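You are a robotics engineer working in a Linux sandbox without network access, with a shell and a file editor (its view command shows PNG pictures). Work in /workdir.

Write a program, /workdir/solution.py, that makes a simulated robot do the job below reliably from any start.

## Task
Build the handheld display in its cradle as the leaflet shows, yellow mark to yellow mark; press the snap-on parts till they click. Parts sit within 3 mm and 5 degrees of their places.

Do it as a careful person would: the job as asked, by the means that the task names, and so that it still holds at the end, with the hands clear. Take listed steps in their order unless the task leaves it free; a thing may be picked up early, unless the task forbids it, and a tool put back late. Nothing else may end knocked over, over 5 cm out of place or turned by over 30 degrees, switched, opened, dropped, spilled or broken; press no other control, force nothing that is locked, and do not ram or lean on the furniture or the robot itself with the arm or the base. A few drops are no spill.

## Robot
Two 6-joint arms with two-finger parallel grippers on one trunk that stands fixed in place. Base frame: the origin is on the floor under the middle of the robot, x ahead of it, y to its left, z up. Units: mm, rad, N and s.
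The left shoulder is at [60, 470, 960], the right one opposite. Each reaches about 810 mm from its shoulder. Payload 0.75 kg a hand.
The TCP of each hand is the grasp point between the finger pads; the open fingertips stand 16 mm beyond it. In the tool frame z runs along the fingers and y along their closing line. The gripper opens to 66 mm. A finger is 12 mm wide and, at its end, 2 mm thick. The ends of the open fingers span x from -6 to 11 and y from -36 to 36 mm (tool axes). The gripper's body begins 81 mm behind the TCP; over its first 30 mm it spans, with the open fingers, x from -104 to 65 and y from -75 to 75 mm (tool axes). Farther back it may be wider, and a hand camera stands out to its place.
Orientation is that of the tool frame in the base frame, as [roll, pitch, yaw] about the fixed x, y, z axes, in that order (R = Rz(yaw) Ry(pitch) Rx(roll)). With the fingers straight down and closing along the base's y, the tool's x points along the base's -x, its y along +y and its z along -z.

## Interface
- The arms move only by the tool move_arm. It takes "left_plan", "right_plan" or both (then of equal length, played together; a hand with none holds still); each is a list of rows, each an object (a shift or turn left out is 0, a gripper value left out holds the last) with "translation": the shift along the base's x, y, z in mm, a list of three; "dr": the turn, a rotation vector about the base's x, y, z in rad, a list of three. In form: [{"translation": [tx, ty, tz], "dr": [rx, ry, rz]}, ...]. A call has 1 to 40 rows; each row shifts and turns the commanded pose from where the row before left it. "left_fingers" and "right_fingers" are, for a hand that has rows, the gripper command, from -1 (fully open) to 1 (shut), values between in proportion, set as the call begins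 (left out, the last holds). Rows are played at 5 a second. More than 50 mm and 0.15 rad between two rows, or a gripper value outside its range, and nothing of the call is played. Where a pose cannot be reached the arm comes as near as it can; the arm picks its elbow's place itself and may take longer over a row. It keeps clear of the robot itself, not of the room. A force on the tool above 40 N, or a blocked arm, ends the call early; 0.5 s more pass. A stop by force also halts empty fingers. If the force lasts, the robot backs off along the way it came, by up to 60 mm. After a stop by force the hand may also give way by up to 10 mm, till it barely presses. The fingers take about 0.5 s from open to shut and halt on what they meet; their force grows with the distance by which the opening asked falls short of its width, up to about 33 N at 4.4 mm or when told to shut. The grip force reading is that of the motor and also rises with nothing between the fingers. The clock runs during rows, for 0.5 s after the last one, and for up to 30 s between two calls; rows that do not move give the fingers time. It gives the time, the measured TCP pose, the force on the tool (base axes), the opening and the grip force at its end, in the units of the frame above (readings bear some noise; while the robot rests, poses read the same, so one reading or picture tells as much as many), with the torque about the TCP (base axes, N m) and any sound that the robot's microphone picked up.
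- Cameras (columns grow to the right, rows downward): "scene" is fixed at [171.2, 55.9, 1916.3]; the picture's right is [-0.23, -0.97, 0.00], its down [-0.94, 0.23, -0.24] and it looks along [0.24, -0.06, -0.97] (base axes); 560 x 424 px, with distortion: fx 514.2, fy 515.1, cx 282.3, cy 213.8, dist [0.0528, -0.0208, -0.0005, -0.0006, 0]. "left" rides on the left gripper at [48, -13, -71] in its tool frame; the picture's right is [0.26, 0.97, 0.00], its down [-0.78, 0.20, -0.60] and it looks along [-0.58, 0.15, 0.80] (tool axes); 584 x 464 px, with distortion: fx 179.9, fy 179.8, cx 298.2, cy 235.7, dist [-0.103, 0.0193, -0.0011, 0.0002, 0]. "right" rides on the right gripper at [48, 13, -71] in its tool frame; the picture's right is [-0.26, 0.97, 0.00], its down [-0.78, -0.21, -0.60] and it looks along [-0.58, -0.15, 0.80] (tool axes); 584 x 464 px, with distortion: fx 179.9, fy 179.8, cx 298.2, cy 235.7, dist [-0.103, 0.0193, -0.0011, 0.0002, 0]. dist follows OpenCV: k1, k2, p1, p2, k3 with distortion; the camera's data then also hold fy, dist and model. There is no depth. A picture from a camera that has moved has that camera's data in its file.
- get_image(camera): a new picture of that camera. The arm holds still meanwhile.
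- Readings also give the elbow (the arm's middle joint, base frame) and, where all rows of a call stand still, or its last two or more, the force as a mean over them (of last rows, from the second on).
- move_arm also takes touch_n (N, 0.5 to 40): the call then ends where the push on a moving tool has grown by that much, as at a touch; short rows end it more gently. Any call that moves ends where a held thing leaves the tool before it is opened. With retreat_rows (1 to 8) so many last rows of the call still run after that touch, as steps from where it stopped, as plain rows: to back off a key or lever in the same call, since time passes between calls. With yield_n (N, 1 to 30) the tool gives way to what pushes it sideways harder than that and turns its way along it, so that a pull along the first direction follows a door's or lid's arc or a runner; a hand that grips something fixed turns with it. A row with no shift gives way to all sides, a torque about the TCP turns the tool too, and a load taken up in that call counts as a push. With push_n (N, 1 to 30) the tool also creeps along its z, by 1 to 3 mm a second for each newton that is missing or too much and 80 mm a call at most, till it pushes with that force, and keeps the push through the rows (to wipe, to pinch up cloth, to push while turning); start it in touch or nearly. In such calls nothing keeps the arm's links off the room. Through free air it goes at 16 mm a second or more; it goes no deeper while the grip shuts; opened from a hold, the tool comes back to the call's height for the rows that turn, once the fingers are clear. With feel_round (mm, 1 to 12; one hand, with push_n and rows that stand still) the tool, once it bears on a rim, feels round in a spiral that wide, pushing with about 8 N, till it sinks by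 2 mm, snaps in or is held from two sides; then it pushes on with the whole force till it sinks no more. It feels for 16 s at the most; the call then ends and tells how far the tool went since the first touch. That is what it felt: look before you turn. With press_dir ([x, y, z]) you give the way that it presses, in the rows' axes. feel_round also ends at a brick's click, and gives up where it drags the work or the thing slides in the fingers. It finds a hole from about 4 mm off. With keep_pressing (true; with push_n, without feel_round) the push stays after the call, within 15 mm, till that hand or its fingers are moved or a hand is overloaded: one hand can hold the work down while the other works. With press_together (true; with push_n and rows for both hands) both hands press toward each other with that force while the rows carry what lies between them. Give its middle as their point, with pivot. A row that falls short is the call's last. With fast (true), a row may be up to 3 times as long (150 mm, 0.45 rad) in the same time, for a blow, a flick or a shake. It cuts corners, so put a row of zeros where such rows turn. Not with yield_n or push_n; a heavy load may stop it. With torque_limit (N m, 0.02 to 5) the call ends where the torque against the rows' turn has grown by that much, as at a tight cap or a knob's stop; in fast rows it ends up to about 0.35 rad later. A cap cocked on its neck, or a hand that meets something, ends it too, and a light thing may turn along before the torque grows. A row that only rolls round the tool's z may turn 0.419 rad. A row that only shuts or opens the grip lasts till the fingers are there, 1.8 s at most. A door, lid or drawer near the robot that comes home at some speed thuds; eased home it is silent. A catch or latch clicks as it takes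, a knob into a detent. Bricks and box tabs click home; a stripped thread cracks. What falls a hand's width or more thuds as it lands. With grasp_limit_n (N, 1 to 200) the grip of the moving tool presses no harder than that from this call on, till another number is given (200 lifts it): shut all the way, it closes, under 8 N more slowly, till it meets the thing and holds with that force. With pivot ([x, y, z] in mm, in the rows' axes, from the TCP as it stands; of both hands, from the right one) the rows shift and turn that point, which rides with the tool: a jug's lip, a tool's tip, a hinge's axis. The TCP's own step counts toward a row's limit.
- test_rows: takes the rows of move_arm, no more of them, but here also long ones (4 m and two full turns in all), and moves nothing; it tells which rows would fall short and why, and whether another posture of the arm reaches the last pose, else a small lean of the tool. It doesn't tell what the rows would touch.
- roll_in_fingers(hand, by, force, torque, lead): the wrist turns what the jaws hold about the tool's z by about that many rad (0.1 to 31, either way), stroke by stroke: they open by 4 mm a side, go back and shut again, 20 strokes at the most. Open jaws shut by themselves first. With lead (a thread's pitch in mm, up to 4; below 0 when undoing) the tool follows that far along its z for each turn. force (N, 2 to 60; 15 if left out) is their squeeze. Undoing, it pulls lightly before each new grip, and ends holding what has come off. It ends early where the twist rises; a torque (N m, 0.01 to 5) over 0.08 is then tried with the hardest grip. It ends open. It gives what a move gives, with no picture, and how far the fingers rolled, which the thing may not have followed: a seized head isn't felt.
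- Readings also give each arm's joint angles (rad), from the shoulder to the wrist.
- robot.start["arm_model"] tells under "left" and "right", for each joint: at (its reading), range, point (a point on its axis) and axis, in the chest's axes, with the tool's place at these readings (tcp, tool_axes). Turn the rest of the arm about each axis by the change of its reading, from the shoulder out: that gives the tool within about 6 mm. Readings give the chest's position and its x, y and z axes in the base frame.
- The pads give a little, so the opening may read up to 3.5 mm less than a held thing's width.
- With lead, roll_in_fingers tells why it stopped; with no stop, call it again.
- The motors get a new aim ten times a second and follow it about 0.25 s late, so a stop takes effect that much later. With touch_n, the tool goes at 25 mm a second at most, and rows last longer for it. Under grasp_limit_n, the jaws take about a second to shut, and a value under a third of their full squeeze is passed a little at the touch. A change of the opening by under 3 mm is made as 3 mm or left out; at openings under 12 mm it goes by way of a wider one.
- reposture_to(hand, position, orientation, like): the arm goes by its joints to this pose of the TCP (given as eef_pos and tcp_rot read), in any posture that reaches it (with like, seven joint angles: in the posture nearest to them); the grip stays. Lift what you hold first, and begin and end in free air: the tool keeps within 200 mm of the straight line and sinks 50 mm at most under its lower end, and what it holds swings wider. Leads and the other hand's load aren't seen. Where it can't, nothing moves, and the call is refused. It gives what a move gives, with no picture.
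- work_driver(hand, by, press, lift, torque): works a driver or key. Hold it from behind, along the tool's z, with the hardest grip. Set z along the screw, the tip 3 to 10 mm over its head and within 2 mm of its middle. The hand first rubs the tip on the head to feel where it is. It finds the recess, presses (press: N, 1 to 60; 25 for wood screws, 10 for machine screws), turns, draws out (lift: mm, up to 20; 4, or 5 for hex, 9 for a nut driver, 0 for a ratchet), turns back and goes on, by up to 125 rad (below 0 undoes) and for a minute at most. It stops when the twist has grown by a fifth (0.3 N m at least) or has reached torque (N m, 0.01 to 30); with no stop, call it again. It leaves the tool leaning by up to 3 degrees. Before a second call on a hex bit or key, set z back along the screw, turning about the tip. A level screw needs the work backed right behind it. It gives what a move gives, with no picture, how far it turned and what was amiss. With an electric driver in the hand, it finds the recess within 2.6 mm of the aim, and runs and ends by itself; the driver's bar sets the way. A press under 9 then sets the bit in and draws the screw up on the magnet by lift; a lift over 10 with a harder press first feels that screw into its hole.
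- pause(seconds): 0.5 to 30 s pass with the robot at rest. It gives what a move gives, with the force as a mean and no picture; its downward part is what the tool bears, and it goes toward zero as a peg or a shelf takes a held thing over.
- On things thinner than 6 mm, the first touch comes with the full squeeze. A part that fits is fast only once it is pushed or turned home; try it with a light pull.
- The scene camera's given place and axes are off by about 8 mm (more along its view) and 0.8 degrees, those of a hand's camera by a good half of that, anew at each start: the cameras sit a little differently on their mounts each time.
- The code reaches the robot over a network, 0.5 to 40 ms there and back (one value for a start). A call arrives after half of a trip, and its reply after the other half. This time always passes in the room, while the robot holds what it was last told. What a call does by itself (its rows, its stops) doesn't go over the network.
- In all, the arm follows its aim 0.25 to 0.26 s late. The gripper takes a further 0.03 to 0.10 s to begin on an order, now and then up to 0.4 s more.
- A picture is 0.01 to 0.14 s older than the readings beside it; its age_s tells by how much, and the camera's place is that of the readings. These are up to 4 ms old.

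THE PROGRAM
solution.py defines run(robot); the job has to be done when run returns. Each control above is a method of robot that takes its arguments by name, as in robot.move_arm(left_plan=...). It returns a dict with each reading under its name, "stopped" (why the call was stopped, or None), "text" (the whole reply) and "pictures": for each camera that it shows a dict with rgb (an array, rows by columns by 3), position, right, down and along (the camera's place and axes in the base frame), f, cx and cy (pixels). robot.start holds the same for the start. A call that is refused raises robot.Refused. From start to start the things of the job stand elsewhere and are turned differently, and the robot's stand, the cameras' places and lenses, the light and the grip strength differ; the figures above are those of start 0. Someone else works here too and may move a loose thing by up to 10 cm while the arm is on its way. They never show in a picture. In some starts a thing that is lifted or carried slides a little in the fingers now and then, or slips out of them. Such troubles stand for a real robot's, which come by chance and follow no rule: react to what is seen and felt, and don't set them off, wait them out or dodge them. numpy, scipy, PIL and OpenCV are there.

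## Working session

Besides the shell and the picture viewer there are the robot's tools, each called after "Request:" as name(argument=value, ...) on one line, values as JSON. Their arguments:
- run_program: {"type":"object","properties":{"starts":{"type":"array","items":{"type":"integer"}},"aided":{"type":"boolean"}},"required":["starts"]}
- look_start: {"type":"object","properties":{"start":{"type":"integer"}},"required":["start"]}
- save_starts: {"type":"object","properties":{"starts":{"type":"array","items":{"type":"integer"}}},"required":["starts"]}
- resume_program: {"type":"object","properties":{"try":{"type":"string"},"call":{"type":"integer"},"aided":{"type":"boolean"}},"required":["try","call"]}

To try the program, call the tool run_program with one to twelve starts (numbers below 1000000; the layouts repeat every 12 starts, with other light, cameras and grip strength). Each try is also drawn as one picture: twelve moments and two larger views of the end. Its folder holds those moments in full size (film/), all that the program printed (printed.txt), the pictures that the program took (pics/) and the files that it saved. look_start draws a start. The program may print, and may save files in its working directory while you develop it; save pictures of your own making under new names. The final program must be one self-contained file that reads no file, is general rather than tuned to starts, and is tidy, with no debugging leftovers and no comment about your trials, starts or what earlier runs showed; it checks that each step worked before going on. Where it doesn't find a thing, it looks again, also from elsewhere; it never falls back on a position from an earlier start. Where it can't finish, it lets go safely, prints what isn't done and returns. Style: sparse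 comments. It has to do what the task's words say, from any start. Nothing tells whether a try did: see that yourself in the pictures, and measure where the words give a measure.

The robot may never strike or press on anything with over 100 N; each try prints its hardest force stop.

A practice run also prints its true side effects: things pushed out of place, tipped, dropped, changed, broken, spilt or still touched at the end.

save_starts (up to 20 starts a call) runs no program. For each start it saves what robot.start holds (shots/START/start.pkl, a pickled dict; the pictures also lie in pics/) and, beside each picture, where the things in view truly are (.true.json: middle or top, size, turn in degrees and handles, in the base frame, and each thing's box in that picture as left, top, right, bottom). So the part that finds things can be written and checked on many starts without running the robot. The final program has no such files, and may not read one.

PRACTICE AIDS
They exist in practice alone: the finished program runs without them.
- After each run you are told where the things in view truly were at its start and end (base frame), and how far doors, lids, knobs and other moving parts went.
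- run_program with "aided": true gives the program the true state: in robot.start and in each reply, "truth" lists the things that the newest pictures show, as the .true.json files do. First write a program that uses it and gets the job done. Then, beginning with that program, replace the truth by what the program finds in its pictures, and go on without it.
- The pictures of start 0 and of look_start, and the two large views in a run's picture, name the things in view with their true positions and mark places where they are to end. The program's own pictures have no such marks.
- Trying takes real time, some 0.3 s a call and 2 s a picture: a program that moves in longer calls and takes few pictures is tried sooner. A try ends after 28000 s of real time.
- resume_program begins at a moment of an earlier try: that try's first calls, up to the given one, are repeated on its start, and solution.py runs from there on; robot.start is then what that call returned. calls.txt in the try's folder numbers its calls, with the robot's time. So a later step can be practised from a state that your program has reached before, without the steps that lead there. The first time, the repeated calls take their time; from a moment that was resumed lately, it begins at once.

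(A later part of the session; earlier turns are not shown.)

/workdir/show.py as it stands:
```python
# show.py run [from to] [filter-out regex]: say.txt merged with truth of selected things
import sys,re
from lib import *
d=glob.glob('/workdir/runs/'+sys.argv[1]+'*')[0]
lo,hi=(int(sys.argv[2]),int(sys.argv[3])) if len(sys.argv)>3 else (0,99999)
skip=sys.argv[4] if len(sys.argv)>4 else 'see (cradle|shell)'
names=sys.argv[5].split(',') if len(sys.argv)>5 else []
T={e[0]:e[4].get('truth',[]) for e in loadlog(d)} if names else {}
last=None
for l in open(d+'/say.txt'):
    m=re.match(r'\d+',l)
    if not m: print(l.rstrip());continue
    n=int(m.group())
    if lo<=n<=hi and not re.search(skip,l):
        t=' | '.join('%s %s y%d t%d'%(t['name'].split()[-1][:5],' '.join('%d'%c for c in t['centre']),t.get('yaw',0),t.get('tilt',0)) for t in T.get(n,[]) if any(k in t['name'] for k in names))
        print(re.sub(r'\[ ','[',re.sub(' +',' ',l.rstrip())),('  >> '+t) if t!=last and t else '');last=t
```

```bash
cd /workdir && sed -n 258,575p src/h_job.py
```

```text
        arms = sorted(self.arms, key=lambda arm: -arm.sign * last[1])
        far = [(arm, station(arm, place)) for arm in arms for place in SURVEY + NEARER]
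        spots = [*self.lookout(last, 45), *self.lookout(last, -45), *(spot for spot in far if spot[0].at_ease(spot[1], 0))]
        for count, best in enumerate(self.closer_looks(step, thing, spots)):
            likely = best.mark and not thing.doubted and norm(best.T[:2, 3] - last[:2]) < 150
            if best.mark > max(SURE - 0.04 * count * likely, 0.27):
                break
        if best.mark < 0.17:
            thing.tries += 2
            raise Lost("the %s is nowhere to be seen" % step.kind)
        self.adopt(step, thing, best)

    def shade(self, arm, thing, face):
        """How dark the middle of one of the thing's faces is in a new picture."""
        view = arm.look()
        self.measure(arm, view, thing, self.slack(thing))
        view.T = arm.camera()
        say("  shade", thing.kind, round(dimple(view, thing.T @ face), 2))
        return dimple(view, thing.T @ face)

    def adopt(self, step, thing, sighting):
        mark, T, kind = sighting
        say("  adopt", kind, round(mark, 2), T[:3, 3], round(yaw_of(T) / DEG), round(tilt_of(T) / DEG))
        thing.doubted += [T] * bool(mark < SURE)
        thing.become(kind)
        thing.ground, thing.strayed = [], True
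        self.reset(thing, T, spread(thing, 2, 2.5, 0.06 if thing.shape.high[0] > 20 else 0.01, 1 / thing.shape.high[0]))
        for arm, goal in self.lookout(T[:3, 3], 20, (50, 70, 105)):
            self.approach(arm, goal)
            if kind not in BORED:
                self.inspect(arm, thing)
            elif self.shade(arm, thing, pose((0, 0, thing.shape.face))) < 0.6:
                thing.become("flipped " + kind)

    # ---- planning

    def headroom(self, hand, opening, without):
        """The least height of the fingers and the gripper's body over what lies under or close beside them."""
        pts = np.vstack([BODY, *(f.pts[f.pts[:, 2] > -25] + (0, side * opening / 2, 0) for side, f in zip(SIDES, FINGERS))])
        pts = (apply(hand, pts)[:, None] + np.array([(*p, 0) for p in rect(3, 3)])).reshape(-1, 3)
        return (pts[:, 2] - self.surface(pts, without)).min()

    def cramp(self, hand, opening, thing):
        """A cost for the hand's nearness to other things; fingertips may brush the bench."""
        hand = raised(hand, max(0, BENCH_Z + 3 - apply(hand, TIP)[2]))
        return 2 * np.clip(3 - self.headroom(hand, opening, thing), 0, 6)

    def ease(self, arm, hand, opening, thing):
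        """What it costs to work with the hand at this pose, and the roll of the wrist; None if it is out of reach."""
        inwards = -arm.sign * wrap(np.arctan2(hand[0, 1], -hand[1, 1]) - bearing(arm, hand[:3, 3])) / DEG
        q = arm.solve(hand, 5) if -100 < inwards < 120 else None
        over = None if q is None else arm.solve(raised(hand, 60), 5)
        if over is not None:
            awkward = 0.7 * (inwards < 8) + 2 * (arm.sign * hand[1, 3] < -60) + 25 * max(0.3 - min(q[4], over[4]), 0)
            return abs(inwards - 30) / 40 + awkward + self.cramp(hand, opening, thing), q[5]

    def plan(self, step, thing):
        """The arm, the lean, the skew, and the headings in the part's frame for taking it and for setting it down."""
        def ways(T, opening):
            tried = {heading: self.ease(arm, T @ grip_pose(step, heading, lean, skew), opening, thing)
                     for heading in np.arange(0, 360, 180 if thing.period else 15) * DEG}
            return {heading: way for heading, way in tried.items() if way}

        options = []
        # At a lean of 30 degrees the camera looks straight down on the fingertips. A skew reaches a little farther.
        slants = [(abs(lean - 31) / 4 + abs(skew), lean * DEG, skew * DEG)
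                  for lean in range(9, 43, 3) for skew in (0, -3, 3, -6, 6, -9, 9)[:7 if thing.period else 1]]
        for (cost, lean, skew), arm in product(sorted(slants), self.arms):
            if any(option[0] < cost + 1 for option in options) or arm.sign * thing.T[1, 3] < -150:
                continue
            takes = ways(thing.T, wide(step))
            puts = ways(self.entry(arm, step)[0], step.spread) if takes else {}
            options += [(takes[a][0] + puts[b][0] + cost + 0.3 * abs(takes[a][1] - puts[b][1]), arm, lean, skew, a, b)
                        for a, b in product(takes, puts) if a == b or thing.period <= np.pi]
        return min(options, key=lambda option: option[0])[1:] if options else None

    def seat(self, step):
        return self.built[step.base].T @ pose(step.seat)

    def entry(self, arm, step):
        """The pose in which the part is set down, its lowest point, and the way in which it then slides.

        Some parts have too little room to go in flat. They go in with the far corner low and slide away from the
        shoulder, as the arm does anyhow when it bears down, till that corner meets the pocket's.
        """
        seat, size = raised(self.seat(step), step.leave), SHAPES[step.kind].high
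        way = np.array([np.cos(bearing(arm, seat[:3, 3])), np.sin(bearing(arm, seat[:3, 3])), 0])
        if not step.tilt:
            return seat, np.zeros(3), way
        x, y = np.sign(way @ seat[:3, :2]) if WAITING[step.kind][2] else way @ seat[:3, :2]
        turn = rotation(np.array([-y * step.tilt[1] / size[1], x * step.tilt[0] / size[0], 0]) / 2)
        corner = size * (x, y, 0)
        return seat @ pose(corner - (1.8 * x, 1.8 * y, 0), turn) @ pose(-corner), corner, way

    def free_spot(self, thing):
        """A place on the bench before the cradle, as far as may be from other things."""
        spots = [apply(self.built["cradle"].T, (x, -120, 0)) for x in (0, -30, 30, -70)]
        others = [t for t in self.things if t is not thing]
        return max(spots, key=lambda spot: min(self.clearance(spot, others), 40))

    def backdrop(self, thing):
        """A place with a plain, dark ground, against which a slide in the fingers shows for sure.

        The diffuser is too thin to be picked off the bench, so it keeps to the straight way.
        """
        if thing.kind == "diffuser" and self.home(thing) is not None:
            way = (self.home(thing) - self.built["cradle"].T)[:3, 3]
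            return self.built["cradle"].T[:3, 3] + way * 175 / norm(way)
        return self.free_spot(thing)

    # ---- moving and looking

    def travel(self, arm, goal):
        """Up, across, and down on to `goal`."""
        start = arm.hand()
        far = norm(gap(start, goal)[:2]) > 25
        level = max(CARRY if far else 0, goal[2, 3] + 10)
        if start[2, 3] < level - 4:
            self.rise(arm, level)
        if far:
            over = raised(goal, level - goal[2, 3])
            arm.move(over if arm.solve(over) is not None else goal)
        arm.move(goal, pace=8)

    @staticmethod
    def rise(arm, level=CARRY):
        lack = level - arm.hand()[2, 3]
        goals = (raised(arm.hand(), lack) @ twist(np.r_[0, 0, 0, 0, turn * DEG, 0]) for turn in (0, 8, -8, 20, -20, 40, -40))
        if lack > 4:
            arm.move(next((goal for goal in goals if arm.solve(goal) is not None), arm.hand()), pace=10)

    def approach(self, arm, goal):
        """Goes to `goal` with the fingers out of the camera's way."""
        self.make_way(arm)
        if norm(gap(arm.hand(), goal)[:3]) > 8:
            self.rise(arm)
            arm.set_opening(66)
            self.travel(arm, goal)

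    def make_way(self, arm):
        for other in self.arms:
            if other is not arm and abs(other.hand()[1, 3]) < 500:
                self.park(other)

    def park(self, arm):
        self.rise(arm)
        arm.move(station(arm, PARK))

    def align(self, arm, view, without=None):
        """Measures the work in the cradle, if that is near."""
        marks = [self.built[kind] for kind in MARKS if kind in self.built]
        for mark in marks if norm(gap(arm.hand(), marks[0].T)[:2]) < 150 else ():
            if mark is not without:
                self.measure(arm, view, mark, self.slack(mark), 0.35)
        view.T = arm.camera()

    def inspect(self, arm, thing, least=0.4, loose=True):
        """Takes a picture, and measures the thing in it. Returns whether it was seen."""
        view = arm.look()
        self.align(arm, view, thing)
        return self.measure(arm, view, thing, loose * self.slack(thing), least)

    @staticmethod
    def slack(thing):
        if thing.holder:
            return np.array([2.5, 0.1, 2.5, 0.02, 0.08, 0.02 * bool(thing.period)])
        return spread(thing, 1, 0.1, 0, 0.02) * (0 if thing.kind == "cradle" else 0.5 if thing.parent else 4)

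    def jostle(self):
        """Whatever lies loose in the cradle may have slid within its guides."""
        for kind, play in (("shell", 0.4), ("board", 0.25), ("frame", 0.05)):
            if kind in self.built:
                self.loosen(self.built[kind], play * np.array([1, 0.8, 0, 0, 0, 0.5 / self.built[kind].shape.high[0]]))

    @staticmethod
    def lower(arm, point, target, mouth=0, leeway=1.0):
        """Comes down in short steps till `point` of the hand is at `target`; lines up before it passes `mouth`.

        Returns the height that is left if something is in the way, and infinity if it could not line up.
        """
        free, waits, owed, wanted = [arm.force[2]], 0, 0, np.inf
        for _ in range(40):
            miss = apply(arm.hand(), point) - target
            height, pressing = miss[2], arm.force[2] - np.clip(np.median(free), 2, 5)
            owed = 0.8 * owed + max(height - wanted, -owed)
            say("   nudge", miss, "F", arm.force)
            if height < 0.4 or pressing > 3.5 or owed > 6.5 and pressing > 1:
                break
            drop, over = min(height, 2.8), height - mouth
            if over > 0.3:
                free.append(arm.force[2])
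                drop = min(drop, max(0.45 * over, 1.3))
            if 0.3 < over < 2.5 and norm(miss[:2]) > leeway:
                waits += 1
                if waits <= 3:
                    drop = max(0.3, over / 3)
                elif norm(miss[:2]) > 2 * leeway and mouth:
                    return np.inf
            wanted = height - drop
            arm.nudge(point, target + (0, 0, wanted))
        return height

    # ---- handling

    @staticmethod
    def holds(arm, step):
        return -4 < arm.opening - step.width < 2.5

    def check_hold(self, arm, step):
        if not self.holds(arm, step):
            raise Lost("the %s is not in the fingers" % step.kind)

    def take(self, arm, step, thing, heading, lean, skew=0):
        grip = grip_pose(step, heading, lean, skew)
        clear = max(thing.shape.face - step.grip[1], 0) + abs(skew) * step.width
        self.make_way(arm)
        above = raised(thing.T @ grip, clear + 35)
        behind = shifted(above, -40 * np.r_[above[:2, 0] / norm(above[:2, 0]), 0])
        self.travel(arm, behind if not thing.parent and arm.solve(behind) is not None else above)
        arm.set_opening(wide(step))
        if not (self.inspect(arm, thing) or thing.parent):
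            raise Lost("the %s is not where it was" % step.kind)
        if not thing.parent:
            arm.move(raised(thing.T @ grip, clear + 25), pace=12)
        arm.move(raised(thing.T @ grip, clear + 10), pace=8)
        # From straight above, the knob is hardly darker than its holder.
        if not (self.inspect(arm, thing) or thing.parent or step.kind == "knob"):
            raise Lost("the %s is not where it was" % step.kind)
        for _ in range(3):
            left = self.lower(arm, TIP, apply(thing.T @ grip, TIP))
            if left > (-1.2 if step.tilt else -2.5):
                break
            arm.move(raised(thing.T @ grip, clear + 20), pace=8)
            arm.move(raised(thing.T @ grip, clear + 8), pace=8)
        if left > max(clear - 1.2, 4, min(2.5 - self.headroom(thing.T @ grip, arm.opening, thing), clear + 1)):
            raise Lost("the fingers do not get down beside the %s" % step.kind)
        arm.set_opening(0, rows=10, grasp_limit_n=step.squeeze)
        say("  gripped", arm.opening, arm.reply[arm.side + "_grip_force"], arm.force)
        self.check_hold(arm, step)
        squared = wrap(heading, np.pi / 2) * bool(thing.period) + gap(thing.T @ grip, arm.hand())[5]
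        T = inv(arm.hand()) @ thing.T @ flat(0, 0, 0, squared)
        T[1, 3] = 0
        doubt = spread(thing, 0.7, 0.5, 0.015, 0.015) * [1, 0.2, 1, 1, 1, 1] * (3 if thing.parent else 1)
        doubt[3] += abs(skew) / 2
        thing.ground, thing.doubted, thing.held_as, thing.stuck = [], [], step, False
        self.reset(thing, T, doubt, holder=arm)
        self.rise(arm)
        self.check_hold(arm, step)

    def home(self, thing):
        """Where the thing can wait with its edges free, if it has such a place."""
        for holder in self.things:
            if holder.kind == "panel holder" and thing.kind in PEDESTALS:
                return holder.T @ flat(*HOLDERS[holder.kind][thing.kind], WAITING[thing.kind][0] - BENCH_Z)
        return self.spare_place if thing.kind == "cover" and "shell" in self.built else None

    def resting_places(self, arm, step, thing, rolls):
        """Batches of ways to lay the held thing down, each a cost and the hand's pose: its home, then the bare bench."""
        level, home = thing.T[:3, :3].T, self.home(thing)
        if home is not None:
            yield [(3 * turn * (thing.period > np.pi), home @ flat(0, 0, 0, turn) @ inv(thing.T)) for turn in (0, np.pi)]
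        for roll in rolls:
            ways = []
            for turn in np.arange(24) * 15 * DEG:
                T = pose((0, 0, 0), rotation((0, 0, yaw_of(self.seat(step)) + turn)) @ rotation(-roll * level[:, 1]) @ level)
                lowest = np.vstack([apply(T @ thing.T, thing.shape.corners), apply(T, FINGERS[0].pts)])[:, 2].min()
                askew = abs(wrap(turn, thing.period if thing.kind == step.kind else np.pi)) if thing.period or roll else 0
                ways.append((3 * askew, shifted(T, self.free_spot(thing) - (*(T @ thing.T)[:2, 3], lowest))))
            yield ways

    def put_down(self, arm, step, thing, rolls=(0,)):
        """Lays the held thing down where it is easy to take again, rolled by the first of `rolls` that can be done."""
        for ways in self.resting_places(arm, step, thing, rolls):
            ways = [(cost + norm(gap(hand, arm.hand())[3:]), hand) for cost, hand in ways
                    if arm.at_ease(hand, 90) and self.headroom(raised(hand, 2), wide(step), thing) > 0]
            if ways:
                break
        else:
            raise Trouble("there is no place to put the %s" % step.kind)
        hand = min(ways, key=lambda way: way[0])[1]
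        say("  put down", hand[:3, 3], hand[:3, 2])
        if len(rolls) > 1:
            self.rise(arm, CARRY + 40)
            arm.move(raised(hand, 90))
        self.travel(arm, raised(hand, 16))
        if self.lower(arm, TIP, apply(hand, TIP) + (0, 0, 0.7)) > 0.4:
            arm.shift((0, 0, 3))
        arm.set_opening(wide(step), rows=5)
        self.reset(thing, thing.pose(), spread(thing, 2, 1, 0.02, 0.03))
        self.rise(arm)

    def slide(self, arm, step, held):
        """Pushes the low corner of a part, `held` in the hand, into the pocket's. Returns its height if it got there."""
        seat, (_, corner, way) = self.seat(step), self.entry(arm, step)
        for _ in range(6):
            T = inv(seat) @ arm.hand() @ held
            lack = ((corner - apply(T, corner)) * np.sign(corner))[:2].max() + 0.5
            say("   slide", apply(T, corner) - corner, "F", arm.force)
            if lack < 0.3 or arm.force[2] > 9:
                break
            arm.shift(way * min(lack + 0.5, 2))
        T = inv(seat) @ arm.hand() @ held
        return apply(T, corner)[2] if norm(T[:2, 3]) < 3.5 else np.inf

    def put(self, arm, step, thing, turn):
        """Brings the held part down on to its seat and lets go; where it meets an edge, it goes up and tries again."""
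        def goal(height):
            return raised(self.entry(arm, step)[0] @ flat(0, 0, 0, turn) @ inv(thing.T), height)

        for attempt in range(7):
            self.belief.loosen(thing.slot, 0.3 * self.slack(thing) * (attempt > 0))
            self.travel(arm, pose((*self.backdrop(thing)[:2], max(CARRY, goal(25)[2, 3])), goal(0)[:3, :3]))
            self.check_hold(arm, step)
            self.inspect(arm, thing)
            for height in (30, 11):
                self.travel(arm, goal(step.mouth + height))
                self.check_hold(arm, step)
                self.inspect(arm, thing, 0.6, loose=False)
```

```bash
cd /workdir && python3 show.py 044_start177 900 1167 'see|nudge' "red key" | cut -c1-260 | head -120
```

```text
902 gripped 12.2 17.7 [-14.2 -6.5 3.1]   >> cap 706 -188 753 y-103 t1
907 DROPPED red cap [395.5 -10.7 846.5] [383.6 -10.8 847.6]   >> cap 395 -3 746 y-73 t0
907 TROUBLE harness drop 
913 sight [(0.61, [400.0, -4.0, 740.0], 'red cap'), (0.61, [400.0, -4.0, 740.0], 'red cap'), (0.61, [400.0, -4.0, 740.0], 'red cap')] 
917 sight [(0.67, [400.0, -4.0, 740.0], 'red cap'), (0.67, [400.0, -4.0, 740.0], 'red cap'), (0.51, [400.0, -5.0, 746.0], 'red cap')] 
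917 adopt red cap 0.67 [400.1 -4.4 740. ] 0 0 
918 shade red cap 1.01 
918 red cap left [30. 0. 285. 30.] 
938 gripped 12.2 18.1 [-5.1 5.2 3.2]   >> cap 396 -2 746 y-73 t0
940 TROUBLE a pose is out of reach   >> cap 395 -2 834 y-73 t1
940 put down [382.4 -3. 758.9] [0.1 -0.5 -0.9] 
955 sight [(0.6, [385.0, -10.0, 740.0], 'red cap'), (0.6, [385.0, -11.0, 740.0], 'red cap'), (0.59, [385.0, -10.0, 740.0], 'red cap')]   >> cap 380 -9 746 y-72 t0
959 sight [(0.67, [385.0, -11.0, 740.0], 'red cap'), (0.64, [385.0, -10.0, 740.0], 'red cap'), (0.58, [385.0, -10.0, 740.0], 'red cap')] 
959 adopt red cap 0.67 [385.1 -10.8 740. ] 0 0 
960 shade red cap 1.02 
960 red cap left [30. 0. 270. 30.] 
978 gripped 11.8 18.1 [-2.9 3. 2.3]   >> cap 382 -10 747 y-72 t1
980 TROUBLE a pose is out of reach   >> cap 381 -9 831 y-72 t0
980 put down [384.9 -4.9 759.9] [0. -0.5 -0.9] 
994 sight [(0.56, [386.0, -13.0, 740.0], 'red cap'), (0.56, [386.0, -12.0, 740.0], 'red cap'), (0.55, [385.0, -12.0, 740.0], 'red cap')]   >> cap 380 -10 746 y-71 t0
997 sight [(0.65, [385.0, -12.0, 740.0], 'red cap'), (0.65, [386.0, -12.0, 740.0], 'red cap'), (0.65, [386.0, -12.0, 740.0], 'red cap')] 
997 adopt red cap 0.65 [385.5 -11.9 740. ] 0 0 
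998 shade red cap 1.0 
998 red cap left [30. 0. 270. 30.] 
1016 gripped 11.8 18.6 [-3.6 4.8 2.8]   >> cap 380 -11 746 y-71 t0
1018 TROUBLE a pose is out of reach   >> cap 379 -10 833 y-72 t1
1018 put down [384.7 -5.8 759.9] [0. -0.5 -0.9] 
1033 sight [(0.64, [385.0, -11.0, 740.0], 'red cap'), (0.63, [385.0, -12.0, 740.0], 'red cap'), (0.63, [385.0, -12.0, 740.0], 'red cap')]   >> cap 380 -10 746 y-71 t0
1037 sight [(0.66, [385.0, -12.0, 740.0], 'red cap'), (0.66, [385.0, -12.0, 740.0], 'red cap'), (0.66, [385.0, -12.0, 740.0], 'red cap')] 
1037 adopt red cap 0.66 [385.2 -11.5 740. ] 0 0 
1038 shade red cap 0.99 
1038 red cap left [30. 0. 270. 30.] 
1055 gripped 11.7 19.4 [-5.7 5.5 2.5]   >> cap 382 -9 747 y-71 t0
1057 TROUBLE a pose is out of reach   >> cap 382 -8 830 y-71 t1
1057 put down [385. -4.6 760.5] [0. -0.5 -0.9] 
1071 sight [(0.57, [385.0, -11.0, 740.0], 'red cap'), (0.56, [385.0, -11.0, 740.0], 'red cap'), (0.55, [385.0, -11.0, 740.0], 'red cap')]   >> cap 380 -9 746 y-70 t0
1075 sight [(0.69, [385.0, -11.0, 740.0], 'red cap'), (0.68, [385.0, -11.0, 740.0], 'red cap'), (0.67, [385.0, -11.0, 740.0], 'red cap')] 
1075 adopt red cap 0.69 [385.2 -11.1 740. ] 0 0 
1076 shade red cap 0.99 
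1076 red cap left [30. 0. 270. 30.] 
1095 gripped 11.8 17.0 [-2. 2.3 1.5]   >> cap 382 -9 746 y-71 t0
1097 TROUBLE a pose is out of reach   >> cap 381 -9 831 y-71 t0
1097 put down [385.1 -5. 761.4] [0. -0.5 -0.9] 
1111 sight [(0.61, [385.0, -12.0, 740.0], 'red cap'), (0.6, [385.0, -12.0, 740.0], 'red cap'), (0.6, [385.0, -13.0, 740.0], 'red cap')]   >> cap 380 -10 746 y-70 t0
1114 sight [(0.67, [385.0, -12.0, 740.0], 'red cap'), (0.67, [385.0, -12.0, 740.0], 'red cap'), (0.65, [385.0, -12.0, 740.0], 'red cap')] 
1114 adopt red cap 0.67 [385.4 -12.1 740. ] 0 0 
1115 shade red cap 1.01 
1115 red cap left [30. 0. 270. 30.] 
1130 gripped 11.7 18.6 [0.5 0.9 3.5] 
1132 TROUBLE a pose is out of reach   >> cap 379 -11 833 y-70 t0
1132 put down [384.8 -4.8 760.8] [0. -0.5 -0.9] 
1147 sight [(0.58, [385.0, -12.0, 740.0], 'red cap'), (0.58, [385.0, -12.0, 740.0], 'red cap'), (0.57, [385.0, -12.0, 740.0], 'red cap')]   >> cap 380 -9 746 y-70 t0
1150 sight [(0.67, [385.0, -11.0, 740.0], 'red cap'), (0.66, [385.0, -11.0, 740.0], 'red cap'), (0.66, [385.0, -11.0, 740.0], 'red cap')] 
1150 adopt red cap 0.67 [384.9 -11.2 740. ] 0 0 
1151 shade red cap 1.0 
1151 red cap left [30. 0. 270. 30.] 
1165 gripped 11.7 18.3 [-1.6 1.3 6. ]   >> cap 380 -9 746 y-69 t0
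1167 TROUBLE a pose is out of reach   >> cap 380 -11 834 y-70 t0
1167 RESULT FAIL 14 red cap [('d key cap', [380.0, -11.0, 834.0], -70.0, 0)] 
1167 put down [384.8 -5.1 760.9] [0. -0.5 -0.9] 
```

```bash
cd /workdir && cat src/f_arm.py
```

```text
# ---------------------------------------------------------------- one arm

class Trouble(Exception):
    """A step did not work."""


class Lost(Trouble):
    """A part is not where it should be."""


class Ear:
    """Keeps track of whether the part being fitted has clicked home and stayed there."""
    clicked = False

    def listen(self, reply):
        heard = " ".join(line for line in reply["text"].splitlines() if line.startswith("heard"))
        if "snap" in heard or "pop" in heard:
            self.clicked = heard.rfind("snap") > heard.rfind("pop")
        return reply


class Arm:
    """An arm with its calibration. Joint angles `q` are as the motors read; poses are of the true fingers."""
    # joint offsets, shoulder and elbow sag, twists of base and tool, a twist that only holds near by, the camera's mount
    DOUBT = np.r_[[0.04] * 6, 0.01, 0.01, [3] * 3, [0.008] * 3, [2] * 3, [0.008] * 3, [0.35] * 3, [0.002] * 3,
                  5, 5, 8, [0.012] * 3]
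    LOCAL, MOUNT = slice(20, 26), slice(26, 32)
    LONGEST = 597
    FRICTION = np.array([2.6, 0, 6, 2.7, 4.5, 2.5]) / 1000
    PLAY = np.array([2.7, 24, 7.4, 2, 3.9, 3.4]) / 1000
    GAIN = np.array([0.62, 0.92, 0.8, 0.68, 0.62, 0.8])
    CREEP = np.array([0.11, 0, 0.08, 0.16, 0.2, 0.09])
    STIFFNESS = np.array([240, 240, 227, 190, 190, 190]) * 1000
    REVERSAL = np.array([0.8, 0.5, 3, 2, 2, 2]) / 1000
    SCATTER = np.array([1.5, 2, 2, 2.5, 3, 3]) / 1000

    def __init__(self, robot, side, belief, ear):
        self.robot, self.side, self.belief, self.ear = robot, side, belief, ear
        self.sign = 1 if side == "left" else -1
        model, chest = robot.start["arm_model"][side], np.array(robot.start["chest position"])
        self.real = [i for i, (low, high) in enumerate(model["range"]) if high > low]
        self.zero, self.range, points, axes = (np.array(model[k])[self.real] for k in ("at", "range", "point", "axis"))
        self.points, self.axes = points + chest, axes / norm(axes)[:, None]
        self.tool = pose(model["tcp"] + chest, Rotation.from_matrix(np.transpose(model["tool_axes"])).as_matrix())
        self.mount = inv(self.stated_pose(robot.start)) @ View(robot.start["pictures"][side]).T
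        self.errors, self.slot = np.zeros(len(self.DOUBT)), belief.join(self, self.DOUBT)
        self.trail, self.shoulder_play = np.array([0, 5, 7, -1, 0, 0]) / 1000, 0.045
        self.way, self.strain = np.zeros(6), np.zeros(6)
        self.command, self.adrift = None, False
        self.read(robot.start)
        self.last_look, self.origin = self.hand(), self.hand()[:3, 3]

    def correct(self, change):
        self.errors += change

    def chain(self, q):
        """The tool pose that the robot reckons with, and its Jacobian."""
        T, centres, axes = np.eye(4), np.empty((6, 3)), np.empty((6, 3))
        for i, angle in enumerate(q - self.zero):
            centres[i], axes[i] = apply(T, self.points[i]), T[:3, :3] @ self.axes[i]
            R = rotation(self.axes[i] * angle)
            T = T @ pose(self.points[i] - R @ self.points[i], R)
        T = T @ self.tool
        return T, np.c_[np.cross(axes, T[:3, 3] - centres), axes].T

    def hand(self, q=None, errors=None):
        q, e = self.q if q is None else q, self.errors if errors is None else errors
        sag = np.r_[0, e[6] * (np.sin(q[1]) - 0.7), e[7] * (np.sin(q[1] + q[2]) - 1), 0, 0, 0]
        base = pose(self.points[1])
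        return base @ twist(e[8:14]) @ inv(base) @ self.chain(q + e[:6] + sag)[0] @ twist(e[14:20]) @ twist(e[20:26])

    def camera(self, errors=None):
        e = self.errors if errors is None else errors
        return self.hand(errors=e) @ self.mount @ twist(e[self.MOUNT])

    def sensitivity(self, frame, in_hand):
        """How each of the arm's errors makes a body at `frame` seem twisted to the camera."""
        T = self.camera()
        steps = np.diag(self.DOUBT) * 1e-3
        J = np.array([untwist(inv(T) @ self.camera(self.errors + d)) / d.sum() for d in steps]).T
        if in_hand:
            J[:, :self.MOUNT.start] = 0
        return -adjoint(inv(frame) @ T) @ J

    def look(self):
        keep = 0.9 * np.exp(-norm(gap(self.last_look, self.hand()) * LEVER) / 150)
        slot = slice(self.slot.start + self.LOCAL.start, self.slot.start + self.LOCAL.stop)
        self.belief.rewrite(slot, self.belief.rows((slot, keep * np.eye(6))))
        self.belief.loosen(slot, np.sqrt(1 - keep ** 2) * self.DOUBT[self.LOCAL])
        self.errors[self.LOCAL] *= keep
        self.last_look = self.hand()
        view = View(self.call("get_image", camera=self.side)["pictures"][self.side])
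        view.T, view.fingers = self.camera(), self.fingers()
        return view

    def joints(self, goal, seed, model=None):
        q = np.array(seed, float)
        for _ in range(40):
            T, J = self.chain(q)
            miss = gap(model(q) if model else T, goal)
            if np.abs(miss * LEVER).max() < 0.005:
                return q
            J = J * LEVER[:, None]
            step = np.linalg.solve(J.T @ J + 25 * np.eye(6), J.T @ (miss * LEVER))
            q += step * min(1, 0.5 / np.abs(step).max())
            q[2] = max(q[2], 0.25)
        return None

    def solve(self, goal, spare=0):
        """Joint angles well within the arm's limits that put the fingers at `goal`, or None."""
        wrist = apply(goal, (0, 0, -200)) - self.points[1]
        if norm(wrist) > self.LONGEST + 15:
            return None
        waist = -self.sign * np.arctan2(wrist[1], wrist[0])
        roll = wrap(waist + self.sign * np.arctan2(-goal[1, 0], -goal[0, 0]))
        q = self.joints(goal, (waist, 0.5, 1.1, 0, 1.4, roll), self.hand)
        if q is None:
            return None
        q = wrap(q)
        wrist = apply(self.chain(q)[0], (0, 0, -200)) - self.points[1]
        within = (q > self.range[:, 0] + 0.015) & (q < self.range[:, 1] - 0.015)
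        return q if within.all() and q[4] > 0.1 and norm(wrist) < self.LONGEST - spare else None

    def at_ease(self, goal, lift):
        """Whether `goal` and the pose over it can be reached with the wrist bent; a straight one spins the forearm."""
        return all(q is not None and q[4] > 0.3 for q in (self.solve(shifted(goal, (0, 0, z))) for z in (0, lift)))

    def call(self, control, **arguments):
        return self.ear.listen(getattr(self.robot, control)(**arguments))

    def stated_pose(self, reply):
        turn = Rotation.from_euler("xyz", reply[self.side + "_tcp_rot"])
        return pose(reply[self.side + "_eef_pos"], turn.as_matrix())

    def read(self, reply):
        """The joint readings are coarse, so the tool's pose refines them."""
        angles = np.array(reply[self.side + "_joint angles"])[self.real]
        T, J = self.chain(angles)
        weight = 1 / np.array([0.05] * 3 + [0.0007] * 3) ** 2
        miss = gap(T, self.stated_pose(reply))
        self.q = angles + np.linalg.solve((J.T * weight) @ J + np.eye(6) / 0.0005 ** 2, (J.T * weight) @ miss)
        self.opening = reply[self.side + "_gripper_width"]
        self.force = np.array(reply[self.side + "_contact_force"])
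        self.reply = reply

    def lag(self, q, way):
        """How far the joints rest from their command after turning the given way."""
        lag = self.trail - self.FRICTION * way
        lag[1] += self.shoulder_play * self.load(q) * (1 - way[1]) / 2
        return lag

    @staticmethod
    def load(q):
        return 0.2 + 0.45 * np.sin(q[1] + 0.2) + 0.35 * np.sin(q[1] + q[2])

    def take_control(self, q):
        """Goes to `q` in free air, after which the robot's commanded pose is known."""
        self.aim, self.command, self.adrift = q, q - self.lag(q, self.way), False
        T, like = self.chain(self.command)[0], np.zeros(7)
        like[self.real] = q
        self.read(self.call("reposture_to", hand=self.side, position=T[:3, 3].tolist(), like=like.tolist(),
                            orientation=Rotation.from_matrix(T[:3, :3]).as_euler("xyz").tolist()))

    def lose_control(self):
        self.aim, self.command, self.adrift = self.q, self.q - self.lag(self.q, self.way), True

    def sense(self, trust):
        """The force reading shows how far the shoulder and the elbow have taken up their play."""
        shoulder, elbow = -self.force @ self.chain(self.q)[1][:3, 1:3] / self.STIFFNESS[1:3]
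        surprise = elbow + 0.0025 - self.strain[2]
        self.strain[2] += surprise * np.clip(abs(surprise) / 0.018, trust, 0.8)
        if shoulder < -0.005:
            self.strain[1] = min(self.strain[1], self.PLAY[1] + shoulder)

    def play(self, rows, **options):
        """Returns whether all rows were played."""
        self.origin = self.hand()[:3, 3]
        self.read(self.call("move_arm", **{self.side + "_plan": rows}, **options))
        if self.reply["stopped"]:
            say("  STOP", self.reply["stopped"][:110])
            self.lose_control()
            if "left the tool" in self.reply["stopped"]:
                raise Lost("the part slipped from the fingers")
        return not self.reply["stopped"]

    def send(self, commands, **options):
        if any(q is None for q in commands):
            raise Trouble("a pose is out of reach")
        rows, T = [], self.chain(self.command)[0]
        for q in commands:
            step, T = gap(T, self.chain(q)[0]), self.chain(q)[0]
            count = int(max(norm(step[:3]) / 49, norm(step[3:]) / 0.148)) + 1
            rows += [{"translation": (step[:3] / count).tolist(), "dr": (step[3:] / count).tolist()}] * count
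        if not all(self.play(rows[i:i + 40], **options) for i in range(0, len(rows), 40)):
            return False
        self.command = commands[-1]
        return True

    def follow(self, path):
        """Drives through the joint angles in `path`, with each joint's friction taken up ahead."""
        self.aim = np.r_[self.q[0], self.aim[1:]]
        self.way[0] = 0
        commands = []
        for q in path:
            way = np.clip(self.way + (q - self.aim) / self.REVERSAL, -1, 1)
            if abs(way[1] - self.way[1]) > 0.5:
                commands.append(self.aim - self.lag(self.aim, way))
            self.aim, self.way = q, way
            commands.append(q - self.lag(q, way))
        if not self.send([*commands, commands[-1]]):
            raise Trouble("the %s arm met something" % self.side)
        if self.adrift:
            self.take_control(self.aim)
        J = self.chain(self.q)[1] / np.array([0.4] * 3 + [0.006] * 3)[:, None]
        miss = 0.6 * np.linalg.solve(J.T @ J + np.diag(self.SCATTER ** -2), J.T @ J @ (self.q - self.aim))
        if self.way[1] < 0.9:
            self.shoulder_play += 0.36 * (self.q - self.aim)[1] * (self.way[1] < -0.9)
            miss *= [0, 0, 0.2, 0.2, 0.2, 0.2]
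        self.trail += miss * [0.3, 1, 1, 1, 1, 1]
        self.strain = self.PLAY * self.way
        self.sense(0.42)

    def nudge(self, point, target):
        """One short step down that brings `point` of the hand to `target`, allowing for the joints' play.

        The commanded orientation stays as it is, because any turn scatters the arm by a millimetre.
        """
        before, command, (T, J) = self.q, self.command, self.chain(self.command)
        miss, per_mm = target - apply(self.hand(), point), np.linalg.inv(J)[:, :3]
        effect = np.array([apply(self.hand(before + d), point) - target + miss for d in 1e-3 * np.eye(6)]) * 1e3
        shift, rng = miss, np.random.default_rng(0)
        for width in (4, 1.2, 0.3):
            trial = np.vstack([shift, shift + width * rng.standard_normal((1500, 3))])
            strain = self.strain + trial @ per_mm.T
            turned = self.GAIN * (strain - np.clip(strain, -self.PLAY, self.PLAY)) + self.CREEP * strain
            risk = np.c_[0.1 * (trial - miss * [0, 0, 1]), 80 * np.maximum(self.PLAY[1] - strain[:, 1], 0),
                         0.5 * np.minimum(np.abs(strain[:, 2]) / self.PLAY[2], 1.15) ** 2]
            shift = trial[norm(np.c_[(turned @ effect - miss) * [1, 1, 0.5], risk]).argmin()]
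        self.send([self.joints(shifted(T, shift), command)])
        turned = self.q - before
        limit, slid = self.PLAY + 0.12 * np.abs(turned), np.minimum(np.abs(turned) / 0.0025, 1)
        self.strain = np.clip(self.strain + self.command - command - turned, -limit, limit)
        self.strain += 0.66 * slid * (np.sign(turned) * limit - self.strain)
        self.sense(0.22)
        self.aim, self.way = self.q, np.where(slid > 0.3, np.sign(turned), self.way)

    def shift(self, d):
        self.send([self.joints(shifted(self.chain(self.command)[0], d), self.command)])
        self.aim = self.q

    def bear(self, force, shifts=np.zeros((3, 3))):
        """The robot itself keeps a downward push through the shifts, which leaves its command unknown."""
        self.play([{"translation": d.tolist()} for d in shifts], push_n=force, press_dir=[0, 0, -1])
        self.lose_control()

    def press(self, point):
        """Leans straight down on `point` of the hand, harder and harder till it clicks, and eases off again."""
        rest, start, down = self.command, apply(self.hand(), point), np.array([0, 0, -1])
        wrench = np.r_[down, np.cross(start - self.hand()[:3, 3], down)]
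        per_newton = wrench @ self.chain(self.q)[1] / self.STIFFNESS
        for force in range(4, 54, 4):
            done = self.send([rest + force * per_newton] * 2)
            say("   press", force, apply(self.hand(), point) - start, "F", self.force)
            if self.ear.clicked or not done or norm((apply(self.hand(), point) - start)[:2]) > 4:
                break
        if done:
            self.send([rest + share * force * per_newton for share in (0.75, 0.5, 0.25, 0, 0)])
        self.aim = self.q

    def move(self, goal, pace=30):
        """Moves the fingers to `goal`, at `pace` mm a row, their height changing evenly."""
        q = self.solve(goal)
        if q is None:
            raise Trouble("a pose is out of reach")
        if norm(gap(self.hand(self.aim), self.hand())[:3]) > 4:
            self.aim = self.q
        start = self.hand(self.aim)
        count = int(1.4 * max(norm(gap(start, goal)[:3]) / pace, np.abs(q - self.aim).max() / 0.1)) + 1
        path = []
        for s in (1 - np.cos(np.arange(1, count + 1) * np.pi / count)) / 2:
            between = self.aim + s * (q - self.aim)
            if count > 3:
                rise = start[2, 3] + s * (goal[2, 3] - start[2, 3]) - self.hand(between)[2, 3]
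                bend = np.array([0, 1, 0, 0, -1, 0])
                between = between + bend * rise / (self.chain(between)[1][2] @ bend)
            path.append(between)
        self.follow(path)

    def fingers(self):
        T = self.hand()
        return [(shape, T @ pose((0, side * self.opening / 2, 0))) for side, shape in zip(SIDES, FINGERS)]

    def set_opening(self, opening, rows=3, **options):
        options[self.side + "_fingers"] = float(np.clip(1 - opening / 33, -1, 1))
        self.send([self.command] * rows, **options)
```

```bash
cd /workdir && python3 show.py 044_start185 905 1197 'see|nudge|sight|shade' "red key" | cut -c1-200 | head -30; echo; python3 show.py 044_start183 1140 1620 'see|nudge|shade' "knob" | cut -c1-220 | head -80
```

```text
910 gripped 11.8 18.1 [-8.9 -3.1 2.5]   >> cap 662 -241 752 y-74 t0
915 DROPPED red cap [466.8 -50.8 847. ] [375.4 -8.1 846.7]   >> cap 473 -46 792 y-63 t0
915 TROUBLE harness drop 
930 adopt red cap 0.53 [469.2 -45.2 785.5] 0 0 
934 red cap left [30. 0. 270. 30.] 
949 gripped 11.8 18.0 [-5.2 5. 2.9] 
951 TROUBLE a pose is out of reach   >> cap 473 -46 832 y-63 t1
951 put down [375.8 -1.1 758.3] [0. -0.5 -0.9] 
970 adopt red cap 0.71 [375.4 -9. 740. ] 0 0   >> cap 380 -10 746 y-62 t0
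971 red cap left [30. 0. 270. 30.] 
988 gripped 11.8 18.4 [-4.7 4.8 3. ]   >> cap 383 -9 746 y-63 t0
990 TROUBLE a pose is out of reach   >> cap 381 -9 828 y-63 t0
990 put down [375.9 -2.2 760.1] [0. -0.5 -0.9] 
1010 adopt red cap 0.71 [376.1 -8.9 740. ] 0 0   >> cap 380 -10 746 y-63 t0
1011 red cap left [30. 0. 270. 30.] 
1029 gripped 11.8 18.4 [-4.4 4.9 4.3]   >> cap 383 -10 746 y-63 t0
1031 TROUBLE a pose is out of reach   >> cap 382 -10 830 y-63 t1
1031 put down [376.2 -2.9 760. ] [0. -0.5 -0.9] 
1050 adopt red cap 0.71 [377.7 -10.1 740. ] 0 0   >> cap 381 -11 746 y-63 t0
1051 red cap left [30. 0. 270. 30.] 
1068 gripped 11.8 18.0 [-2.3 3.6 5.2]   >> cap 380 -11 746 y-63 t0
1070 TROUBLE a pose is out of reach   >> cap 378 -11 831 y-63 t0
1070 put down [376.3 -1.2 759.9] [0. -0.5 -0.9] 
1089 adopt red cap 0.71 [376.7 -9.5 740. ] 0 0   >> cap 380 -11 746 y-63 t0
1090 red cap left [30. 0. 270. 30.] 
1108 gripped 11.8 18.6 [-5.3 4.7 4.3]   >> cap 381 -11 746 y-63 t0
1110 TROUBLE a pose is out of reach   >> cap 378 -10 830 y-63 t0
1110 put down [376.4 -0.7 760. ] [0. -0.5 -0.9] 
1135 adopt red cap 0.7 [376.9 -10.7 740. ] 0 0   >> cap 380 -12 746 y-63 t0
1136 red cap left [30. 0. 270. 30.] 

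1145 DROPPED knob [381.5 -9.9 838.5] [380.1 -9.7 856.8] 
1145 TROUBLE harness drop 
1150 sight [(0.52, [383.0, -3.0, 740.0], 'knob'), (0.52, [383.0, -3.0, 740.0], 'knob'), (0.51, [383.0, -3.0, 740.0], 'knob')] 
1154 sight [(0.38, [383.0, -3.0, 740.0], 'knob'), (0.38, [383.0, -3.0, 740.0], 'knob'), (0.37, [383.0, -3.0, 740.0], 'knob')] 
1160 sight [(0.46, [383.0, -3.0, 740.0], 'knob'), (0.45, [382.0, -3.0, 740.0], 'knob'), (0.31, [383.0, -2.0, 746.0], 'knob')] 
1165 sight [(0.61, [383.0, -3.0, 740.0], 'knob'), (0.6, [383.0, -3.0, 740.0], 'knob'), (0.59, [382.0, -3.0, 740.0], 'knob')] 
1170 sight [(0.15, [592.0, -225.0, 747.0], 'knob'), (0.12, [592.0, -250.0, 747.0], 'knob'), (0.12, [592.0, -225.0, 746.0], 'knob')] 
1175 sight [(0.18, [398.0, -20.0, 740.0], 'tipped knob'), (0.15, [401.0, -21.0, 740.0], 'tipped knob'), (0.09, [403.0, -23.0, 740.0], 'tipped knob')] 
1180 sight [(0.12, [609.0, -407.0, 746.0], 'knob')] 
1180 adopt knob 0.38 [383.1 -2.9 740. ] 0 0 
1184 knob left [30. 0. 270. 30.] 
1204 gripped 21.3 19.2 [-1.4 2.8 4.3] 
1206 TROUBLE a pose is out of reach 
1206 put down [380.1 -1.9 761.8] [0. -0.5 -0.9] 
1221 sight [(0.51, [380.0, -11.0, 740.0], 'knob'), (0.51, [380.0, -11.0, 740.0], 'knob'), (0.51, [380.0, -11.0, 740.0], 'knob')] 
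1224 sight [(0.35, [381.0, -11.0, 740.0], 'knob'), (0.35, [380.0, -11.0, 740.0], 'knob'), (0.35, [381.0, -11.0, 740.0], 'knob')] 
1230 sight [(0.5, [380.0, -11.0, 740.0], 'knob'), (0.49, [380.0, -11.0, 740.0], 'knob'), (0.49, [380.0, -11.0, 740.0], 'knob')] 
1235 sight [(0.57, [380.0, -11.0, 740.0], 'knob'), (0.54, [379.0, -11.0, 740.0], 'knob'), (0.42, [383.0, -13.0, 746.0], 'knob')] 
1240 sight [(0.13, [593.0, -237.0, 747.0], 'knob'), (0.13, [592.0, -225.0, 746.0], 'knob'), (0.12, [593.0, -256.0, 747.0], 'knob')] 
1245 sight [(0.49, [385.0, -17.0, 740.0], 'knob'), (0.49, [385.0, -16.0, 740.0], 'knob'), (0.48, [386.0, -17.0, 740.0], 'knob')] 
1249 sight [(0.5, [380.0, -11.0, 740.0], 'knob'), (0.5, [380.0, -11.0, 740.0], 'knob'), (0.49, [380.0, -10.0, 740.0], 'knob')] 
1249 adopt knob 0.5 [380.2 -10.6 740. ] 0 0 
1253 knob left [30. 0. 270. 30.] 
1272 gripped 21.3 18.9 [-2.1 3.1 4.5] 
1274 TROUBLE a pose is out of reach 
1274 put down [380. -2.8 761.1] [0. -0.5 -0.9] 
1288 sight [(0.52, [380.0, -11.0, 740.0], 'knob'), (0.52, [380.0, -10.0, 740.0], 'knob'), (0.52, [381.0, -10.0, 740.0], 'knob')] 
1291 sight [(0.35, [380.0, -11.0, 740.0], 'knob'), (0.34, [380.0, -11.0, 740.0], 'knob'), (0.34, [380.0, -11.0, 740.0], 'knob')] 
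1297 sight [(0.48, [380.0, -11.0, 740.0], 'knob'), (0.48, [380.0, -11.0, 740.0], 'knob'), (0.43, [380.0, -10.0, 740.0], 'knob')] 
1302 sight [(0.56, [380.0, -11.0, 740.0], 'knob'), (0.52, [379.0, -10.0, 740.0], 'knob'), (0.41, [383.0, -13.0, 746.0], 'knob')] 
1307 sight [(0.13, [592.0, -224.0, 746.0], 'knob'), (0.12, [594.0, -275.0, 747.0], 'knob'), (0.1, [594.0, -258.0, 746.0], 'knob')] 
1312 sight [(0.47, [387.0, -17.0, 740.0], 'knob'), (0.13, [396.0, -26.0, 740.0], 'tipped knob')] 
1317 sight [(0.12, [609.0, -407.0, 747.0], 'knob'), (0.09, [674.0, -397.0, 746.0], 'knob')] 
1322 sight [(0.12, [597.0, -348.0, 747.0], 'knob'), (0.12, [596.0, -347.0, 747.0], 'knob'), (0.12, [597.0, -379.0, 747.0], 'knob')] 
1322 adopt knob 0.35 [380.2 -10.5 740. ] 0 0 
1326 knob left [30. 0. 270. 30.] 
1344 gripped 21.3 19.5 [-2.2 1. 2.5] 
1346 TROUBLE a pose is out of reach 
1346 put down [380. -2.4 761.5] [0. -0.5 -0.9] 
1361 sight [(0.53, [380.0, -9.0, 740.0], 'knob'), (0.52, [379.0, -9.0, 740.0], 'knob'), (0.52, [380.0, -10.0, 740.0], 'knob')] 
1365 sight [(0.37, [379.0, -10.0, 740.0], 'knob'), (0.37, [380.0, -10.0, 740.0], 'knob'), (0.37, [380.0, -10.0, 740.0], 'knob')] 
1371 sight [(0.48, [379.0, -10.0, 740.0], 'knob'), (0.48, [379.0, -11.0, 740.0], 'knob'), (0.47, [379.0, -11.0, 740.0], 'knob')] 
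1376 sight [(0.58, [379.0, -10.0, 740.0], 'knob'), (0.56, [379.0, -10.0, 740.0], 'knob'), (0.55, [378.0, -9.0, 740.0], 'knob')] 
1381 sight [(0.14, [593.0, -225.0, 747.0], 'knob'), (0.13, [592.0, -225.0, 746.0], 'knob'), (0.12, [593.0, -256.0, 747.0], 'knob')] 
1386 sight [(0.39, [387.0, -18.0, 740.0], 'knob'), (0.15, [395.0, -24.0, 740.0], 'tipped knob'), (0.13, [395.0, -26.0, 740.0], 'tipped knob')] 
1390 sight [(0.47, [379.0, -9.0, 740.0], 'knob'), (0.47, [379.0, -9.0, 740.0], 'knob'), (0.47, [379.0, -9.0, 740.0], 'knob')] 
1390 adopt knob 0.47 [379.2 -9.5 740. ] 0 0 
1394 knob left [30. 0. 270. 30.] 
1413 gripped 20.9 19.3 [-3.1 2.7 2.7] 
1415 TROUBLE a pose is out of reach 
1415 put down [380. -1.7 760.4] [0. -0.5 -0.9] 
1430 sight [(0.5, [380.0, -10.0, 740.0], 'knob'), (0.5, [380.0, -10.0, 740.0], 'knob'), (0.49, [380.0, -10.0, 740.0], 'knob')] 
1433 sight [(0.35, [380.0, -10.0, 740.0], 'knob'), (0.35, [380.0, -10.0, 740.0], 'knob'), (0.35, [380.0, -10.0, 740.0], 'knob')] 
1439 sight [(0.49, [380.0, -11.0, 740.0], 'knob'), (0.49, [380.0, -10.0, 740.0], 'knob'), (0.47, [379.0, -11.0, 740.0], 'knob')] 
1444 sight [(0.61, [379.0, -10.0, 740.0], 'knob'), (0.58, [379.0, -10.0, 740.0], 'knob'), (0.44, [383.0, -12.0, 746.0], 'knob')] 
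1449 sight [(0.15, [592.0, -224.0, 747.0], 'knob'), (0.12, [593.0, -225.0, 746.0], 'knob'), (0.12, [593.0, -247.0, 747.0], 'knob')] 
1454 sight [(0.26, [389.0, -19.0, 740.0], 'knob'), (0.17, [396.0, -25.0, 740.0], 'tipped knob'), (0.08, [401.0, -31.0, 740.0], 'tipped knob')] 
1458 sight [(0.48, [380.0, -10.0, 740.0], 'knob'), (0.48, [380.0, -10.0, 740.0], 'knob'), (0.47, [380.0, -10.0, 740.0], 'knob')] 
1458 adopt knob 0.48 [379.6 -9.8 740. ] 0 0 
1462 knob left [30. 0. 270. 30.] 
1481 gripped 20.9 18.8 [-5.8 5.1 3.3] 
1483 TROUBLE a pose is out of reach 
1483 put down [379.9 -3.5 761.9] [0. -0.5 -0.9] 
1498 sight [(0.5, [379.0, -10.0, 740.0], 'knob'), (0.5, [379.0, -10.0, 740.0], 'knob'), (0.5, [379.0, -10.0, 740.0], 'knob')] 
1502 sight [(0.31, [379.0, -10.0, 740.0], 'knob'), (0.31, [379.0, -10.0, 740.0], 'knob'), (0.31, [379.0, -10.0, 740.0], 'knob')] 
1508 sight [(0.46, [379.0, -11.0, 740.0], 'knob'), (0.46, [379.0, -11.0, 740.0], 'knob'), (0.45, [379.0, -11.0, 740.0], 'knob')] 
1513 sight [(0.59, [379.0, -10.0, 740.0], 'knob'), (0.56, [379.0, -10.0, 740.0], 'knob'), (0.42, [382.0, -12.0, 746.0], 'knob')] 
1518 sight [(0.14, [591.0, -224.0, 747.0], 'knob'), (0.12, [592.0, -224.0, 746.0], 'knob'), (0.11, [593.0, -258.0, 747.0], 'knob')] 
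1523 sight [(0.48, [386.0, -17.0, 740.0], 'knob'), (0.43, [389.0, -18.0, 740.0], 'tipped knob'), (0.19, [395.0, -24.0, 740.0], 'tipped knob')] 
1527 sight [(0.41, [379.0, -10.0, 740.0], 'knob'), (0.41, [380.0, -10.0, 740.0], 'knob'), (0.41, [379.0, -10.0, 740.0], 'knob')] 
1527 adopt knob 0.41 [379.5 -9.6 740. ] 0 0 
1531 knob left [30. 0. 270. 30.] 
1549 gripped 20.9 19.4 [-3.3 2.8 3.3] 
1551 TROUBLE a pose is out of reach 
1551 put down [379.9 -2.3 761.8] [0. -0.5 -0.9] 
1567 sight [(0.49, [380.0, -11.0, 740.0], 'knob'), (0.49, [380.0, -11.0, 740.0], 'knob'), (0.49, [380.0, -10.0, 740.0], 'knob')] 
1571 sight [(0.38, [380.0, -11.0, 740.0], 'knob'), (0.38, [381.0, -11.0, 740.0], 'knob'), (0.38, [381.0, -11.0, 740.0], 'knob')] 
1577 sight [(0.49, [380.0, -11.0, 740.0], 'knob'), (0.48, [380.0, -11.0, 740.0], 'knob'), (0.42, [381.0, -11.0, 740.0], 'knob')] 
1582 sight [(0.58, [380.0, -11.0, 740.0], 'knob'), (0.54, [379.0, -10.0, 740.0], 'knob'), (0.42, [383.0, -13.0, 746.0], 'knob')] 
1587 sight [(0.14, [592.0, -224.0, 747.0], 'knob'), (0.14, [592.0, -224.0, 747.0], 'knob'), (0.12, [592.0, -224.0, 746.0], 'knob')] 
```

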